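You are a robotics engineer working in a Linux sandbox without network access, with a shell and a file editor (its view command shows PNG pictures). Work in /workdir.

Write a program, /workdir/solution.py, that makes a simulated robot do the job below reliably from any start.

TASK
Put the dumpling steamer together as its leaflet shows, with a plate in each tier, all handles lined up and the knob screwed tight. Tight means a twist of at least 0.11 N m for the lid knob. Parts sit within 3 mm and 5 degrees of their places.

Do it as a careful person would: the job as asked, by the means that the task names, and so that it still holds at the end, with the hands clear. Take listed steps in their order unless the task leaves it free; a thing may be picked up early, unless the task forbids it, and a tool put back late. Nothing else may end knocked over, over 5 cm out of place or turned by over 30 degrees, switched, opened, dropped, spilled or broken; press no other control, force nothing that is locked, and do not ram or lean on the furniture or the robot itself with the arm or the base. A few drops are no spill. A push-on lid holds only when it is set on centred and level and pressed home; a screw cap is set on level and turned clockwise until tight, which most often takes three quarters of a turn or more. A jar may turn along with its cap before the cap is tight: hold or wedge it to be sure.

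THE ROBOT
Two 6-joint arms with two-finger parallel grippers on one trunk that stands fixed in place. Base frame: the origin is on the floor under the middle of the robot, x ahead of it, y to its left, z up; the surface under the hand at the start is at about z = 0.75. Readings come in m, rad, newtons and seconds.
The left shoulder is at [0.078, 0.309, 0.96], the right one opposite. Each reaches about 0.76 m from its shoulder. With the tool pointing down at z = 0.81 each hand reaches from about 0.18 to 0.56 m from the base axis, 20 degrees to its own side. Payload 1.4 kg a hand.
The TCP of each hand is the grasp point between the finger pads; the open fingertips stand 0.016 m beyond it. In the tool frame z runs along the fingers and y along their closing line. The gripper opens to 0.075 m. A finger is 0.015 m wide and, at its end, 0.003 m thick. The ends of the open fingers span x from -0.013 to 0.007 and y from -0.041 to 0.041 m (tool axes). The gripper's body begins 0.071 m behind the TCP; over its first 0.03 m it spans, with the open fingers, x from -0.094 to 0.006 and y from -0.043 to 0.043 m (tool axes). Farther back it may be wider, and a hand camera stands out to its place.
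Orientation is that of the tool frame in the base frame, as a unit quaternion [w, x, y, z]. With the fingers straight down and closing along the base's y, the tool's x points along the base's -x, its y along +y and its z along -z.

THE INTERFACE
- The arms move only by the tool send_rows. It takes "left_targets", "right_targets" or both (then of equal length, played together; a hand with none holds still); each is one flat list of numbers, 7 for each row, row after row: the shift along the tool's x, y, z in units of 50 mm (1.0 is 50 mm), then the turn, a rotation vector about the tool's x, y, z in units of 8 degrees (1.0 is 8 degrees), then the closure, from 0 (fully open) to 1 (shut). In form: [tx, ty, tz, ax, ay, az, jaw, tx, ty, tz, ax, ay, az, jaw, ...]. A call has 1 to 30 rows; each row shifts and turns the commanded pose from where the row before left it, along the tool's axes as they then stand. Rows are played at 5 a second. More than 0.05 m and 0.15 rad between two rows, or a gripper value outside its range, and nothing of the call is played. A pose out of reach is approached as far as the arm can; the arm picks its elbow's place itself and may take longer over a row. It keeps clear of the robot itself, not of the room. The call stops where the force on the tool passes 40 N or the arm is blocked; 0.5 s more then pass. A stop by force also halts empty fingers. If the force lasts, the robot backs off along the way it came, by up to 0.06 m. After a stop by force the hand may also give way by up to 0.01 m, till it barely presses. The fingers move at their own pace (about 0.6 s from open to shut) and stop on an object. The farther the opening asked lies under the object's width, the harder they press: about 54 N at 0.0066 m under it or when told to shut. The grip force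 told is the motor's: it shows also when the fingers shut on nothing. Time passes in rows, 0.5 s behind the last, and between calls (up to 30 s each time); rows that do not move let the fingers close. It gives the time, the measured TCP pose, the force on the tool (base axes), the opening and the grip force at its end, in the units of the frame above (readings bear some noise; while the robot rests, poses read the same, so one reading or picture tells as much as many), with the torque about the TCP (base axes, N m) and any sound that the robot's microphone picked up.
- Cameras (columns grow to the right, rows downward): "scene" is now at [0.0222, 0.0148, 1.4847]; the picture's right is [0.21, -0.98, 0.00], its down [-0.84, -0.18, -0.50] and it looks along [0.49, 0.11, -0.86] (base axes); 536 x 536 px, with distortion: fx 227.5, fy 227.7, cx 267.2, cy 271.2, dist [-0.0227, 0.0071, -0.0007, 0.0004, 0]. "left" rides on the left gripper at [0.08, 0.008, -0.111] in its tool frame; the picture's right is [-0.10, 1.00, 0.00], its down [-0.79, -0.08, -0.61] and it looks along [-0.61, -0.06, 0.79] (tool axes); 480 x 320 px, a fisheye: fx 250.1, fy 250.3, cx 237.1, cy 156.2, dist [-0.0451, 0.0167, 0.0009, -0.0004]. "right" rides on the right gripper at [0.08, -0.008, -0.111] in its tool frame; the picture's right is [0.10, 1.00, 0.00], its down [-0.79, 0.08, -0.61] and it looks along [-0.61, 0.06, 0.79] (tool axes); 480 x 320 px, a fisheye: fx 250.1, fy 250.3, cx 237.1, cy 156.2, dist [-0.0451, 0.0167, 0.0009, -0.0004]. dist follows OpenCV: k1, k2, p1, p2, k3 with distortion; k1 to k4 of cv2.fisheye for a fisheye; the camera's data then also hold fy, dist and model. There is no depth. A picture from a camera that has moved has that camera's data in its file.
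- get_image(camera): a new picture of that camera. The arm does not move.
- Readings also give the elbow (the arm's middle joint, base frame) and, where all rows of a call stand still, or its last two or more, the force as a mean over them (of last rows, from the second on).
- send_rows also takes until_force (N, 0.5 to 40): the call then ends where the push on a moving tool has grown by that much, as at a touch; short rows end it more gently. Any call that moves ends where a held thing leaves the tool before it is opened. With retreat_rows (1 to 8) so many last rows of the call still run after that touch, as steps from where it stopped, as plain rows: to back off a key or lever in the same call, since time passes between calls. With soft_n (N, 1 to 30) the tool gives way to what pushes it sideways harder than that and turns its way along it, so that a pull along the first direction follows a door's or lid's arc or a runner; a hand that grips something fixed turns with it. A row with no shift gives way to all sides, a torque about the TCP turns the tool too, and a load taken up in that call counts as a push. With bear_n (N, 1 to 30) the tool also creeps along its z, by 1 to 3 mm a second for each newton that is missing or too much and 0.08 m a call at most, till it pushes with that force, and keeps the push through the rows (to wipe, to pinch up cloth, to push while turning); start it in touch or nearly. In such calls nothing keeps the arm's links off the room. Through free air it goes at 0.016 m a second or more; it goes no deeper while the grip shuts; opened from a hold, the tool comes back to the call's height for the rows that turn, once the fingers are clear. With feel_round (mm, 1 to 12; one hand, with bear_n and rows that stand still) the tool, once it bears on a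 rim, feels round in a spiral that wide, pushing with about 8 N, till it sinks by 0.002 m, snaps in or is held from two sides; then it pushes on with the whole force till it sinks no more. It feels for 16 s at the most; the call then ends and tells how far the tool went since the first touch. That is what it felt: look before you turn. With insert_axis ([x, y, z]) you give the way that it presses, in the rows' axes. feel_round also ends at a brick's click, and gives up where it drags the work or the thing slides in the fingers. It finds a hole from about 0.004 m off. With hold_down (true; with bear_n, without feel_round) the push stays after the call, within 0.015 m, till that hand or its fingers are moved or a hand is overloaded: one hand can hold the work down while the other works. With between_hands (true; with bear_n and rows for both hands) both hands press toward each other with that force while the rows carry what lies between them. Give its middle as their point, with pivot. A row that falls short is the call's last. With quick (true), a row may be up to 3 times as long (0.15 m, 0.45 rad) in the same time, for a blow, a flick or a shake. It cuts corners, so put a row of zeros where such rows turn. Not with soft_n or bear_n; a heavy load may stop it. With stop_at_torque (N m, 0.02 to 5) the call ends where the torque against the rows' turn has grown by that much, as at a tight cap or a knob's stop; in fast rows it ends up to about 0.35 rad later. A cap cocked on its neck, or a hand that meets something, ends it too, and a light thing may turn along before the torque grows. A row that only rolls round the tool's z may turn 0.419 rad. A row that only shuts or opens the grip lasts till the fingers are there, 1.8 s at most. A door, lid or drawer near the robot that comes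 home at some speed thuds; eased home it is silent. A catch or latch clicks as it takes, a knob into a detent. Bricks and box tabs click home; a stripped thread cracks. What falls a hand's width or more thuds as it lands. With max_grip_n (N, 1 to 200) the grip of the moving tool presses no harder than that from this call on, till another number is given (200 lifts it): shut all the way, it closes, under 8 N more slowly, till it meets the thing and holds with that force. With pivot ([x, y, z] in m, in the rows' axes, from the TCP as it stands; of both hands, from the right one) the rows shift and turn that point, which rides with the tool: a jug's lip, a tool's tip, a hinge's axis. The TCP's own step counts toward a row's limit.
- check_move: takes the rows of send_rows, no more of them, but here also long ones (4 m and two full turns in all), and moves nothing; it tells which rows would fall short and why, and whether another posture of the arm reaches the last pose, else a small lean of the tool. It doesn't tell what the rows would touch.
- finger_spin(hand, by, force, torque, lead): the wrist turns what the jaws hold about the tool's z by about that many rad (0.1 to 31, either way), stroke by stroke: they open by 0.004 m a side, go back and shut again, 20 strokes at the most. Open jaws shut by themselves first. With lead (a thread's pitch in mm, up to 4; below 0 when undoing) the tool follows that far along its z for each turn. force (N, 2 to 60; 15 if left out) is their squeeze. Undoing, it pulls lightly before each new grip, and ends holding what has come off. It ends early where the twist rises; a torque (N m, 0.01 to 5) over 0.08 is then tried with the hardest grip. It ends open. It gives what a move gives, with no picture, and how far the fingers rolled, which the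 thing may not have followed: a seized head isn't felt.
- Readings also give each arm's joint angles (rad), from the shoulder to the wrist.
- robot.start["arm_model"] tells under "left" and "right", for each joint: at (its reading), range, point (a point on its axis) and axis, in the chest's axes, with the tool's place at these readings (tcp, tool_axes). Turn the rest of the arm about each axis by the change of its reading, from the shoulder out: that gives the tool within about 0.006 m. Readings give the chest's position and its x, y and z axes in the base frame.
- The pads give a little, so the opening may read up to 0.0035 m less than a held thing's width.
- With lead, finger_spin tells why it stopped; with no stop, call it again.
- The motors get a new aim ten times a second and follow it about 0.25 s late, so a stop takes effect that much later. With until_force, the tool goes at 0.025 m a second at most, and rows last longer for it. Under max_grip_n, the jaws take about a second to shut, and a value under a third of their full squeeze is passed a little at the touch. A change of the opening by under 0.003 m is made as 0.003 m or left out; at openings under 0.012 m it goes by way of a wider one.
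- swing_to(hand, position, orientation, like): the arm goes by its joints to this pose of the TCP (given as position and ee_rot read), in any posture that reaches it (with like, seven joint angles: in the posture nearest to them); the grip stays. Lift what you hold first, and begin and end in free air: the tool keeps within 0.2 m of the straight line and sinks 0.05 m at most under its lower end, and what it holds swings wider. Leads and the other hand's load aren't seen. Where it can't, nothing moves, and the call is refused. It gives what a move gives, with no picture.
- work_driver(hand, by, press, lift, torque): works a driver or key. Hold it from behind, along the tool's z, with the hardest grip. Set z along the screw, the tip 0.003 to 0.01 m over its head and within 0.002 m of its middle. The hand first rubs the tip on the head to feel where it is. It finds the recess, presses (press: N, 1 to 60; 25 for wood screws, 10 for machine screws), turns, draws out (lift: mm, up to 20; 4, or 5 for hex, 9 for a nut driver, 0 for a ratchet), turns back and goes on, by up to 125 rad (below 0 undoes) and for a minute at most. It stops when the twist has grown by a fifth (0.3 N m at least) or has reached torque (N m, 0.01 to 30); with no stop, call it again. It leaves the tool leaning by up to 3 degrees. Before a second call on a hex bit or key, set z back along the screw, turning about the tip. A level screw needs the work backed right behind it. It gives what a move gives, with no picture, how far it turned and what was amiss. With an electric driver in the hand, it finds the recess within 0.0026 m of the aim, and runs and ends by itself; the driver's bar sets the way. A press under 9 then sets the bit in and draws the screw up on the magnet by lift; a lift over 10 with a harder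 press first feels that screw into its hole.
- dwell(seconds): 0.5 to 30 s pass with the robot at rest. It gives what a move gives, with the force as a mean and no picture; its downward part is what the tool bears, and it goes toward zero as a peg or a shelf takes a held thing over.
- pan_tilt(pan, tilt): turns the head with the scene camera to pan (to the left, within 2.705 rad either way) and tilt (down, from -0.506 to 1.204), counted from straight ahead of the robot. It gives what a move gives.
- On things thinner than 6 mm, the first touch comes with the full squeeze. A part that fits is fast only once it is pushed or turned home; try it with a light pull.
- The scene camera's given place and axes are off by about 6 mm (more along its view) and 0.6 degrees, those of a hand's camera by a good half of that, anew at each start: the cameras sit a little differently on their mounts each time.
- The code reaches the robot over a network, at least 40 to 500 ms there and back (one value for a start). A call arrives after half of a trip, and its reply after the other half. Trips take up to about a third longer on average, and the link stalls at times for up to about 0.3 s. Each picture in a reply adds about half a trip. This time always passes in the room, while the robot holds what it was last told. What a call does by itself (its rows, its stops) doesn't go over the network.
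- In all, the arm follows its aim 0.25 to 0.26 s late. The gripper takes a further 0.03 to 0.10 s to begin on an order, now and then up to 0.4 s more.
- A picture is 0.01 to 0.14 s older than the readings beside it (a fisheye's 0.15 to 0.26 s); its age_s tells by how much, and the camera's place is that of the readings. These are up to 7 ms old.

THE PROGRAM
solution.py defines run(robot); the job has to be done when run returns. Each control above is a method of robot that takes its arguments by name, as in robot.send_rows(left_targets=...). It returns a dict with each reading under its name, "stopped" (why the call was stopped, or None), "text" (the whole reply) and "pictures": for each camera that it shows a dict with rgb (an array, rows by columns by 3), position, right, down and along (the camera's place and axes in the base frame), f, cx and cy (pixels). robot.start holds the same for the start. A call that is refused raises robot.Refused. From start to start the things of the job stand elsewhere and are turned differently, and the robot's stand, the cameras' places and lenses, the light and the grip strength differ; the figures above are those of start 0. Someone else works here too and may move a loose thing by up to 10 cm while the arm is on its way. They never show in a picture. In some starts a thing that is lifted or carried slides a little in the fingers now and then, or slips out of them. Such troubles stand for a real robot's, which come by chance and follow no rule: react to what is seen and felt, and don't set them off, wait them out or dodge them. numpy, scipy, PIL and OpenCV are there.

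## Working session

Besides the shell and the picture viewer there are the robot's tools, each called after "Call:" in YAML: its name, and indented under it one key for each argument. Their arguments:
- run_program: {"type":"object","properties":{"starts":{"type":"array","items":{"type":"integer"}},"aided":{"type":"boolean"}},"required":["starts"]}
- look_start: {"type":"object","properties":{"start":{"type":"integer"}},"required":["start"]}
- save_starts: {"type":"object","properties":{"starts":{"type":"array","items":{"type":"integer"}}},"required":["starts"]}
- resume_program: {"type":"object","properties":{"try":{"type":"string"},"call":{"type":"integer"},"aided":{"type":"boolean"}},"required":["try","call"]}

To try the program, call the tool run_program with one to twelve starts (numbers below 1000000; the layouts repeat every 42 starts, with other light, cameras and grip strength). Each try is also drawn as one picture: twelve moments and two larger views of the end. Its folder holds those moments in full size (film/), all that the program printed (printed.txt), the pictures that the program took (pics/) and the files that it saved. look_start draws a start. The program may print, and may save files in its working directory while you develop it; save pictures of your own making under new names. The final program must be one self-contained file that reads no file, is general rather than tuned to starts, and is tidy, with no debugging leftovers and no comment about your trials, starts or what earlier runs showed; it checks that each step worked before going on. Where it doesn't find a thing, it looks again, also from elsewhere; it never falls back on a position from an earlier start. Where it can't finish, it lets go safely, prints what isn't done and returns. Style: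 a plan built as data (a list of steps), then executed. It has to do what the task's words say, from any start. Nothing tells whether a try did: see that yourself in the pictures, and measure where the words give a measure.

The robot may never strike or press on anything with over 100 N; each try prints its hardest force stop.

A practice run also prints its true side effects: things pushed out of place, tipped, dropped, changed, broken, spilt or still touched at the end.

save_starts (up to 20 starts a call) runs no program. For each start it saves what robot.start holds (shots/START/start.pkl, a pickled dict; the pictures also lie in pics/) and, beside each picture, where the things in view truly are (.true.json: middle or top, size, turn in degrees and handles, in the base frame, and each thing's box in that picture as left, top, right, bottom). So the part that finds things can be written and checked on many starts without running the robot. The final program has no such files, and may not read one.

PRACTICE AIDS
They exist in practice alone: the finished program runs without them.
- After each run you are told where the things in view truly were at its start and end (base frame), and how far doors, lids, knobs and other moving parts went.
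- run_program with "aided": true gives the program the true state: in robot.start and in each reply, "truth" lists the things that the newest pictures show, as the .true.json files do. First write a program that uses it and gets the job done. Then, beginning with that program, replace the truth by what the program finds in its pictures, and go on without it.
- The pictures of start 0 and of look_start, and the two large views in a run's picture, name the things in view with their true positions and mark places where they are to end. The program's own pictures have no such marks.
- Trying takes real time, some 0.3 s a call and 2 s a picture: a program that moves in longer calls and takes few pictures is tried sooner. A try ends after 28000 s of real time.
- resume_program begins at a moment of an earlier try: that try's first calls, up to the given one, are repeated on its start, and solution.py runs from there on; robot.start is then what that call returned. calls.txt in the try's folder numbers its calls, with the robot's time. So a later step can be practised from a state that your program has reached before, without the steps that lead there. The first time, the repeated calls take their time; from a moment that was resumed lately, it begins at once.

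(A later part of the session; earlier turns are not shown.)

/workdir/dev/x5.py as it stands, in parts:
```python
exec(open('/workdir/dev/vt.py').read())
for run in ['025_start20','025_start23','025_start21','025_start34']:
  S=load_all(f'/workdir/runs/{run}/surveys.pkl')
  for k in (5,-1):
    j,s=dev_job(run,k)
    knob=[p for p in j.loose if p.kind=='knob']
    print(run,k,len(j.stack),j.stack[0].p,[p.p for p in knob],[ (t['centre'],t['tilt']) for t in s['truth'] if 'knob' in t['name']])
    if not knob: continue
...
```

```bash
cd /workdir && sed -i 's/for run in \[/for rn in [/; s/{run}/{rn}/; s/dev_job(run,k)/dev_job(rn,k)/; s/print(run,k/print(rn,k/' dev/x5.py && python dev/x5.py; grep -n -B14 'misfit.*plate' runs/025_start21/trace.txt | grep -v 'bias\|pic' | cut -c1-210 | head -40
```

```text
025_start20 5 3 [0.36 0.11 0.75] [array([0.2 , 0.07, 0.75])] [([0.209, 0.071, 0.762], 0)]
    0.15 left reach 44 clear 0 seen 0 0 gaze 0 [-0.93 -0.81 -0.63 -0.4 ]
    0.15 right reach 44 clear 0 seen 0 0 gaze 0 [-0.93 -0.81 -0.63 -0.4 ]
    0.19 left reach 40 clear 2 seen 2 2 gaze 0 [-0.93 -0.81 -0.63 -0.4 ]
    0.19 right reach 43 clear 2 seen 2 2 gaze 0 [-0.93 -0.81 -0.63 -0.4 ]
    0.24 left reach 38 clear 3 seen 3 3 gaze 2 [-0.93 -0.81 -0.63 -0.4 ]
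    0.24 right reach 40 clear 5 seen 5 5 gaze 2 [-0.93 -0.81 -0.63 -0.4 ]
025_start20 -1 8 [0.36 0.11 0.75] [array([0.2 , 0.07, 0.75])] [([0.209, 0.071, 0.762], 0)]
    0.15 left reach 44 clear 0 seen 0 0 gaze 0 [-0.93 -0.81 -0.63 -0.4 ]
    0.15 right reach 44 clear 0 seen 0 0 gaze 0 [-0.93 -0.81 -0.63 -0.4 ]
    0.19 left reach 40 clear 0 seen 0 0 gaze 0 [-0.93 -0.81 -0.63 -0.4 ]
    0.19 right reach 43 clear 0 seen 0 0 gaze 0 [-0.93 -0.81 -0.63 -0.4 ]
    0.24 left reach 38 clear 0 seen 0 0 gaze 0 [-0.93 -0.81 -0.63 -0.4 ]
    0.24 right reach 40 clear 1 seen 1 1 gaze 0 [-0.93 -0.81 -0.63 -0.4 ]
025_start23 5 3 [0.48 0.17 0.75] [array([0.61, 0.13, 0.75])] [([0.612, 0.134, 0.762], 0)]
    0.15 left reach 11 clear 0 seen 0 0 gaze 0 [-0.93 -0.81 -0.63 -0.4 ]
    0.15 right reach 0 clear 0 seen 0 0 gaze 0 [-0.93 -0.81 -0.63 -0.4 ]
    0.19 left reach 12 clear 0 seen 0 0 gaze 0 [-0.93 -0.81 -0.63 -0.4 ]
    0.19 right reach 0 clear 0 seen 0 0 gaze 0 [-0.93 -0.81 -0.63 -0.4 ]
    0.24 left reach 12 clear 0 seen 0 0 gaze 0 [-0.93 -0.81 -0.63 -0.4 ]
    0.24 right reach 3 clear 0 seen 0 0 gaze 0 [-0.93 -0.81 -0.63 -0.4 ]
025_start23 -1 8 [0.48 0.17 0.75] [array([0.61, 0.13, 0.75])] [([0.612, 0.134, 0.762], 0)]
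    0.15 left reach 11 clear 0 seen 0 0 gaze 0 [-0.93 -0.81 -0.63 -0.4 ]
    0.15 right reach 0 clear 0 seen 0 0 gaze 0 [-0.93 -0.81 -0.63 -0.4 ]
    0.19 left reach 12 clear 0 seen 0 0 gaze 0 [-0.93 -0.81 -0.63 -0.4 ]
    0.19 right reach 0 clear 0 seen 0 0 gaze 0 [-0.93 -0.81 -0.63 -0.4 ]
    0.24 left reach 12 clear 0 seen 0 0 gaze 0 [-0.93 -0.81 -0.63 -0.4 ]
    0.24 right reach 3 clear 0 seen 0 0 gaze 0 [-0.93 -0.81 -0.63 -0.4 ]
025_start21 5 4 [0.4  0.1  0.75] [array([ 0.21, -0.1 ,  0.75])] [([0.211, -0.105, 0.762], 180)]
    0.15 left reach 44 clear 0 seen 0 0 gaze 0 [-0.93 -0.81 -0.63 -0.4 ]
    0.15 right reach 43 clear 0 seen 0 0 gaze 0 [-0.93 -0.81 -0.63 -0.4 ]
    0.19 left reach 44 clear 4 seen 4 4 gaze 1 [-0.93 -0.81 -0.63 -0.4 ]
    0.19 right reach 39 clear 3 seen 3 3 gaze 0 [-0.93 -0.81 -0.63 -0.4 ]
    0.24 left reach 40 clear 4 seen 4 4 gaze 2 [-0.93 -0.81 -0.63 -0.4 ]
    0.24 right reach 35 clear 4 seen 4 4 gaze 3 [-0.93 -0.81 -0.63 -0.4 ]
025_start21 -1 8 [0.4  0.1  0.75] [array([ 0.21, -0.1 ,  0.75])] [([0.211, -0.105, 0.762], 180)]
    0.15 left reach 44 clear 0 seen 0 0 gaze 0 [-0.93 -0.81 -0.63 -0.4 ]
    0.15 right reach 43 clear 0 seen 0 0 gaze 0 [-0.93 -0.81 -0.63 -0.4 ]
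    0.19 left reach 44 clear 4 seen 4 4 gaze 1 [-0.93 -0.81 -0.63 -0.4 ]
    0.19 right reach 39 clear 3 seen 3 3 gaze 0 [-0.93 -0.81 -0.63 -0.4 ]
    0.24 left reach 40 clear 4 seen 4 4 gaze 2 [-0.93 -0.81 -0.63 -0.4 ]
    0.24 right reach 35 clear 4 seen 4 4 gaze 3 [-0.93 -0.81 -0.63 -0.4 ]
025_start34 5 4 [0.42 0.16 0.75] [array([ 0.41, -0.32,  0.75])] [([0.424, -0.329, 0.762], 180)]
    0.15 left reach 0 clear 0 seen 0 0 gaze 0 [-0.93 -0.81 -0.63 -0.4 ]
    0.15 right reach 44 clear 39 seen 39 39 gaze 19 [-0.93 -0.81 -0.63 -0.4 ]
    0.19 left reach 0 clear 0 seen 0 0 gaze 0 [-0.93 -0.81 -0.63 -0.4 ]
    0.19 right reach 42 clear 35 seen 35 35 gaze 17 [-0.93 -0.81 -0.63 -0.4 ]
    0.24 left reach 3 clear 3 seen 3 3 gaze 0 [-0.93 -0.81 -0.63 -0.4 ]
    0.24 right reach 40 clear 29 seen 29 29 gaze 14 [-0.93 -0.81 -0.63 -0.4 ]
025_start34 -1 8 [0.42 0.16 0.75] [array([0.29, 0.14, 0.75])] [([0.295, 0.146, 0.764], 69)]
    0.15 left reach 44 clear 0 seen 0 0 gaze 0 [-0.93 -0.81 -0.63 -0.4 ]
    0.15 right reach 34 clear 0 seen 0 0 gaze 0 [-0.93 -0.81 -0.63 -0.4 ]
    0.19 left reach 41 clear 0 seen 0 0 gaze 0 [-0.93 -0.81 -0.63 -0.4 ]
    0.19 right reach 33 clear 1 seen 1 1 gaze 0 [-0.93 -0.81 -0.63 -0.4 ]
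    0.24 left reach 38 clear 9 seen 9 9 gaze 8 [-0.93 -0.81 -0.63 -0.4 ]
    0.24 right reach 29 clear 12 seen 12 12 gaze 10 [-0.93 -0.81 -0.63 -0.4 ]
122- 113.3 c68 left fit_in<add n1 to [401  96 887] off [-0.7 -0.1 -2.6] 0.2 F [ 0.3  0.4 -0.5] Tz -0.01 TRUE plate-pot [  3.0  -2.0 112.5] yaw -8 tilt 9 EST [  3.8  -2.0 111.8] yaw -90.0 tilt 8.8
123- 117.2 c69 left fit_in<add n2 to [398  97 874] off [ 1.5 -0.5 -0.1] 0.4 F [-2.0  0.8 -0.5] Tz 0.03 TRUE plate-pot [ -2.0  -1.0 100.5] yaw -8 tilt 1 EST [-0.8  0.1 97.9] yaw 89.7 tilt 0.3
124- 119.8 c70 left fit_in<add n2 to [401  96 854] off [ 0.6 -0.4 -0.3] 0.3 F [0.1 0.6 0.4] Tz -0.03 TRUE plate-pot [ 1.0 -2.0 81.5] yaw -8 tilt 1 EST [ 2.1 -1.2 78.7] yaw 89.8 tilt 0.3
126- 119.8 c71     in hand [ 6.7  0.3 24.6] z [-18.6   0.3 -54.2] w 15.3
129- 121.5 c72 left reach<fit_in n1 to [402  95 851] off [-0.6 -0.4 -0.8] 0.2 F [-1.4  0.8 -0.9] Tz -0.01 TRUE plate-pot [ 1.0 -3.0 75.5] yaw -8 tilt 1 EST [ 0.9 -1.1 75.2] yaw -89.9 tilt 0.2
130- 122.8 c73 left fit_in<add n1 to [403  95 849] off [0.4 0.2 1.6] 0.1 F [-1.3  0.1 -0.1] Tz 0.00 TRUE plate-pot [ 2.0 -3.0 73.5] yaw -8 tilt 1 EST [ 1.9 -0.5 73.6] yaw 90.0 tilt 0.1
131- 123.9 c74 left jaws 40 -> 40.3 0.2
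132- 125.9 c75 left release<add n2 to [400  96 890] off [ 2.6 -2.1  1.1] 0.3 F [ 0.1  0.2 -1.0] Tz -0.03 
135: 125.9 c76     misfit accept<add 0.7 0.2 0.4 TRUE plate-tier [ 2.0 -1.0 13.5] yaw -8 tilt 0 EST [-0.1 -0.6 13.2] yaw -89.6 tilt 0.4
--
228- 222.0 c132 right fit_in<add n1 to [400  90 929] off [-0.5  1.2 -0.6] 0.3 F [0.6 0.4 1.1] Tz -0.01 TRUE plate-pot [  5.0   2.0 157.5] yaw -11 tilt 8 EST [  4.4   2.1 155.9] yaw -89.8 tilt 9.0
229- 225.8 c133 right fit_in<add n2 to [399  87 916] off [1.4 1.7 1.3] 0.6 F [0.0 0.0 0.1] Tz -0.05 TRUE plate-pot [  2.0  -1.0 140.5] yaw -11 tilt 1 EST [  1.6  -2.7 141.4] yaw -89.8 tilt 0.6
230- 228.4 c134 right fit_in<add n2 to [400  89 897] off [0.1 0.7 0.7] 0.3 F [3.6 2.3 0.4] Tz -0.03 TRUE plate-pot [  4.0   0.0 121.5] yaw -11 tilt 1 EST [  2.9  -0.8 121.8] yaw -89.7 tilt 0.1
232- 228.4 c135     in hand [ 6.8 -0.1 24.5] z [-28.8  -0.7 -49.6] w 15.6
235- 230.1 c136 right reach<fit_in n1 to [400  90 893] off [-1.1  1.1 -0.8] 0.3 F [8.0 8.4 0.7] Tz 0.02 TRUE plate-pot [  4.0   1.0 117.5] yaw -12 tilt 1 EST [  1.6  -0.7 118.1] yaw 89.9 tilt 0.3
236- 231.2 c137 right reach<fit_in n1 to [401  89 892] off [-0.1 -0.5 -0.8] 0.2 F [ 2.6  2.9 -0.6] Tz -0.02 TRUE plate-pot [  4.0   0.0 117.5] yaw -12 tilt 1 EST [  2.4  -1.8 117.3] yaw 89.9 tilt 0.1
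237- 232.4 c138 right fit_in<add n1 to [402  89 890] off [ 0.6 -0.9  0.8] 0.1 F [-0.6  0.1  0.8] Tz -0.04 TRUE plate-pot [  4.0   1.0 115.5] yaw -12 tilt 0 EST [  3.4  -2.3 114.9] yaw -89.9 tilt 0.0
238- 233.5 c139 right jaws 40 -> 39.5 0.1
239- 235.6 c140 right release<add n2 to [398  84 932] off [1.9 1.2 2.9] 0.7 F [-0.2  1.3 -1.8] Tz 0.01 
242: 235.6 c141     misfit accept<add 0.7 0.2 0.3 TRUE plate-tier [ 2.0  1.0 13.5] yaw -11 tilt 0 EST [ 0.2 -0.7 13.2] yaw -89.6 tilt 0.3
--
335- 335.5 c195 right fit_in<add n2 to [404  90 940] off [ 0.3 -0.4  1.0] 0.3 F [-0.3  0.4 -0.1] Tz -0.05 TRUE plate-pot [  4.0   2.0 163.5] yaw 37 tilt 0 EST [  5.0  -1.6 164.2] yaw -75.3 tilt 0.2
338- 335.5 c196     in hand [11.8 -0.1 22.5] z [-31.7   0.1 -47.7] w 15.6
341- 337.6 c197 right reach<fit_in n1 to [404  92 937] off [-1.3 -0.2  0.5] 0.5 F [ 0.0  0.2 -0.2] Tz 0.04 TRUE plate-pot [  5.0   2.0 161.5] yaw 36 tilt 1 EST [  3.0  -1.8 161.6] yaw -74.5 tilt 0.1
342- 338.6 c198 right reach<fit_in n1 to [405  92 936] off [ 0.0 -0.5  0.1] 0.5 F [-4.4 -5.1 -0.1] Tz -0.03 TRUE plate-pot [  5.0   2.0 160.5] yaw 35 tilt 1 EST [  4.1  -1.9 160.7] yaw -75.3 tilt 0.4
343- 339.7 c199 right reach<fit_in n1 to [404  93 934] off [-1.3  0.1 -1.2] 0.2 F [2.8 1.4 0.4] Tz 0.00 TRUE plate-pot [  5.0   2.0 158.5] yaw 36 tilt 1 EST [  3.2  -1.3 159.1] yaw -75.1 tilt 0.2
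344- 340.9 c200 right fit_in<add n1 to [405  92 932] off [-0.1 -1.2  0.8] 0.2 F [-2.4 -3.4  0.2] Tz -0.04 TRUE plate-pot [  6.0   2.0 157.5] yaw 36 tilt 0 EST [  4.6  -2.3 157.1] yaw -75.1 tilt 0.1
345- 342.0 c201 right jaws 40 -> 39.5 0.0
346- 344.1 c202 right release<add n2 to [401  88 977] off [2.5 3.4 3.4] 1.6 F [ 0.3 -0.2 -0.9] Tz 0.05 
349: 344.1 c203     misfit accept<add 1.0 0.4 0.3 TRUE plate-tier [ 2.0  1.0 13.5] yaw 36 tilt 0 EST [-0.0 -1.1 13.4] yaw -75.4 tilt 0.3
```

```bash
cd /workdir && grep -n 'STEP knob on' -A200 runs/025_start34/trace.txt | grep -v 'bias\|in hand' | cut -c1-200 | head -70
```

```text
449: 525.1 c261 STEP knob on the stud
450- 533.6 c262 right travel<park n1 to [ 240 -329  999] off [ 0.2  0.6 -0.7] 0.4 F [1.6 0.3 1.6] Tz 0.01 
451- 533.6 c263 SURVEY stack 8 pot err [ 0.0 -2.2 -0.0] yaw -1.0 tilt 0.0/0
452- 537.6 c264 right travel<go_to_look n1 to [ 387 -333  836] off [-3.6  4.2  0.9] 1.7 F [1.1 3.8 3.6] Tz -0.36 
453- 537.6 c265   pic88 POSES 12 75 -1 10 7 10 2 18 1 13 26 23 23 15 6 8 3 knob err [-5.6  4.3  1.2] yaw 0.0 tilt 179.9/180
454- 547.3 c266 right travel<go_to_look n1 to [ 400 -308  832] off [ 4.3 -5.6 -2.8] 1.9 F [-2.0  0.0  0.5] Tz 0.03 
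455- 547.3 c267   pic89 POSES 10 76 6 3 12 8 19 25 27 15 1 3 3 2 8 9 7 knob err [-4.3  0.1  1.2] yaw 0.0 tilt 180.0/180
456- 547.3 c267 PLAN knob right final False cost 0.0 from [ 419.0 -327.0  775.0] to [291.0 145.0 775.0] tilt 33 yaw 80 -> 60
457- 554.2 c268 right jaws 54 -> 53.6 0.0
458- 560.4 c269 right travel<pick n1 to [ 422 -308  836] off [-0.2  0.7  1.0] 0.2 F [ 0.5 -0.1  0.0] Tz -0.05 
459- 560.4 c270   pic90 look<pick<fetch q 0.73 (0+43) moved 9.6 0.8 knob err [-4.6  0.9  1.1] yaw 0.0 tilt 180.0/180 [0.1s]
461- 562.7 c271 right reach<pick n1 to [ 421 -319  804] off [-0.1 -0.7 -0.6] 0.3 F [-0.6  0.3  1.5] Tz -0.02 
462- 562.7 c272   pic91 look<pick<fetch q 0.69 (0+48) moved 1.6 0.1 knob err [-4.4  0.9  1.3] yaw 0.0 tilt 180.0/180 [0.1s]
464- 566.1 c273 right pick<fetch n2 to [ 419 -324  781] off [-0.7  0.9  1.3] 0.1 F [-0.4 -0.1  0.7] Tz -0.04 
465- 566.1 c274   pic92 look<pick<fetch q 0.63 (0+48) moved 0.6 0.0 knob err [-4.3  0.9  1.4] yaw 0.0 tilt 180.0/180 [0.1s]
467- 569.0 c275 right jaws 0 -> 30.2 20.8
468- 571.0 c276 right pick<fetch n1 to [ 420 -326  816] off [1.5 0.2 1.5] 0.3 F [ 0.3  0.3 -1.1] Tz 0.01 
469- 571.0 c277   pic93 find_load<view<pick q 0.60 (0+33) moved 2.0 0.6 knob [0.0s]
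471- 577.5 c278 right travel<set_down n1 to [290 140 807] off [ 0.6 -0.2 -1.0] 0.3 F [-1.3 -3.7  0.7] Tz 0.04 
472- 577.5 c279   pic94 find_load<view<set_down q 0.61 (0+33) moved 0.9 0.1 knob [0.0s]
474- 579.5 c280 right reach<set_down n1 to [289 141 795] off [0.3 0.8 1.2] 0.4 F [0.5 0.2 0.9] Tz 0.08 
475- 583.1 c281 right set_down<fetch n1 to [290 142 770] off [1.3 2.3 3.9] 0.7 F [-2.7 -5.3  4.7] Tz -0.08 
476- 584.4 c282 right set_down<fetch n1 to [290 142 771] off [1.8 2.1 1.9] 0.4 F [-0.6 -0.8 -0.9] Tz -0.03 
477- 585.7 c283 right jaws 54 -> 54.4 0.1
478- 588.0 c284 right release<set_down n2 to [284 128 808] off [ 0.4 -1.9 -2.7] 0.3 F [ 1.9  5.4 -3.1] Tz 0.00 
479- 592.7 c285 right travel<park n3 to [ 239 -332 1001] off [-0.5 -2.1  1.3] 0.5 F [-1.5  0.5 -0.4] Tz 0.01 
480- 592.7 c286 SURVEY stack 8 pot err [ 0.0 -2.2 -0.0] yaw -1.0 tilt 0.0/0
481- 595.4 c287 left jaws 75 -> 74.9 0.1
482- 598.1 c288 left travel<go_to_look n1 to [168 641 836] off [ 1.5 -1.2  1.0] 0.7 F [-0.9 -0.4  1.6] Tz -0.05 
483- 598.1 c289   pic96 POSES -20 -20 -9 -28 -33 -25 -19 -23 -33 -19 -14 -21 -17 -13 -17 -18 -15 knob err [-121.6  506.6    5.0] yaw 0.0 tilt 73.0/69
484- 606.2 c290 left travel<go_to_look n1 to [146 651 835] off [ 1.2  0.9 -0.1] 0.4 F [ 1.8  2.4 -1.5] Tz 0.07 
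485- 606.2 c291   pic97 POSES -13 -17 -13 -14 -20 -21 -19 -13 -11 -16 -17 -13 -16 -19 -21 -27 -28 knob err [-131.1  505.8    3.0] yaw 0.0 tilt 73.0/69
486- 606.2 c291 TROUBLE the knob is not where it seemed to be study_knob<find<fetch
487- 612.6 c292 left jaws 75 -> 74.9 0.0
488- 614.5 c293 left recover<attempt n1 to [131 639 870] off [0.1 0.6 0.4] 0.5 F [ 0.6 -0.1 -1.6] Tz 0.03 
489- 616.8 c294 left travel<park n1 to [ 168  550 1021] off [-1.5 -0.5  1.0] 0.7 F [-1.5 -1.6 -1.9] Tz -0.03 
490- 616.8 c295 SURVEY stack 8 pot err [ 0.0 -2.2 -0.0] yaw -1.0 tilt 0.0/0
491- 616.8 c295     [290 142 754] knob err [-5.0 -3.5  2.0] yaw 0.0 tilt 0.0/69
492- 616.8 c295 TROUBLE the knob cannot be looked at study_knob<find<mount_knob
493- 616.8 c296 SURVEY stack 8 pot err [ 0.0 -2.2 -0.0] yaw -1.0 tilt 0.0/0
494- 616.8 c296     [290 142 754] knob err [-5.0 -3.5  2.0] yaw 0.0 tilt 0.0/69
495- 616.8 c296 TROUBLE the knob cannot be looked at study_knob<find<mount_knob
496- 616.8 c297 SURVEY stack 8 pot err [ 0.0 -2.2 -0.0] yaw -1.0 tilt 0.0/0
497- 616.8 c297     [290 142 754] knob err [-5.0 -3.5  2.0] yaw 0.0 tilt 0.0/69
498- 616.8 c297 TROUBLE the knob cannot be looked at study_knob<find<mount_knob
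499- 616.8 c298 SURVEY stack 8 pot err [ 0.0 -2.2 -0.0] yaw -1.0 tilt 0.0/0
500- 616.8 c298     [290 142 754] knob err [-5.0 -3.5  2.0] yaw 0.0 tilt 0.0/69
501- 616.8 c298 TROUBLE the knob cannot be looked at study_knob<find<mount_knob
502- 616.8 c298 FAILED knob on the stud
503- 616.8 c298 Traceback (most recent call last):
504-  File "solution.py", line 2010, in run
505-    try: _run(_Robot(robot))
506-         ~~~~^^^^^^^^^^^^^^^
507-  File "solution.py", line 1860, in run
508-    if not attempt(job, *step):
509-           ~~~~~~~^^^^^^^^^^^^
510-  File "solution.py", line 1981, in attempt
511-    _snap(job); return r
512-    ~~~~~^^^^^
513-  File "solution.py", line 1986, in _snap
514-    pickle.dump(st,open(f'snap{_D.calls}.pkl','wb'))
515-    ~~~~~~~~~~~^^^^^^^^^^^^^^^^^^^^^^^^^^^^^^^^^^^^^
516-_pickle.PicklingError: Can't pickle <class '<run_path>.Part'>: import of module '<run_path>' failed
517-
```

```bash
cd /workdir && cp runs/025_start34/fits/095.jpg /tmp/c.jpg && python -c "
import cv2; im=cv2.imread('/tmp/c.jpg'); cv2.imwrite('/tmp/c.png',cv2.resize(im,None,fx=.8,fy=.8,interpolation=cv2.INTER_AREA))"
```

```text
(no output)
```

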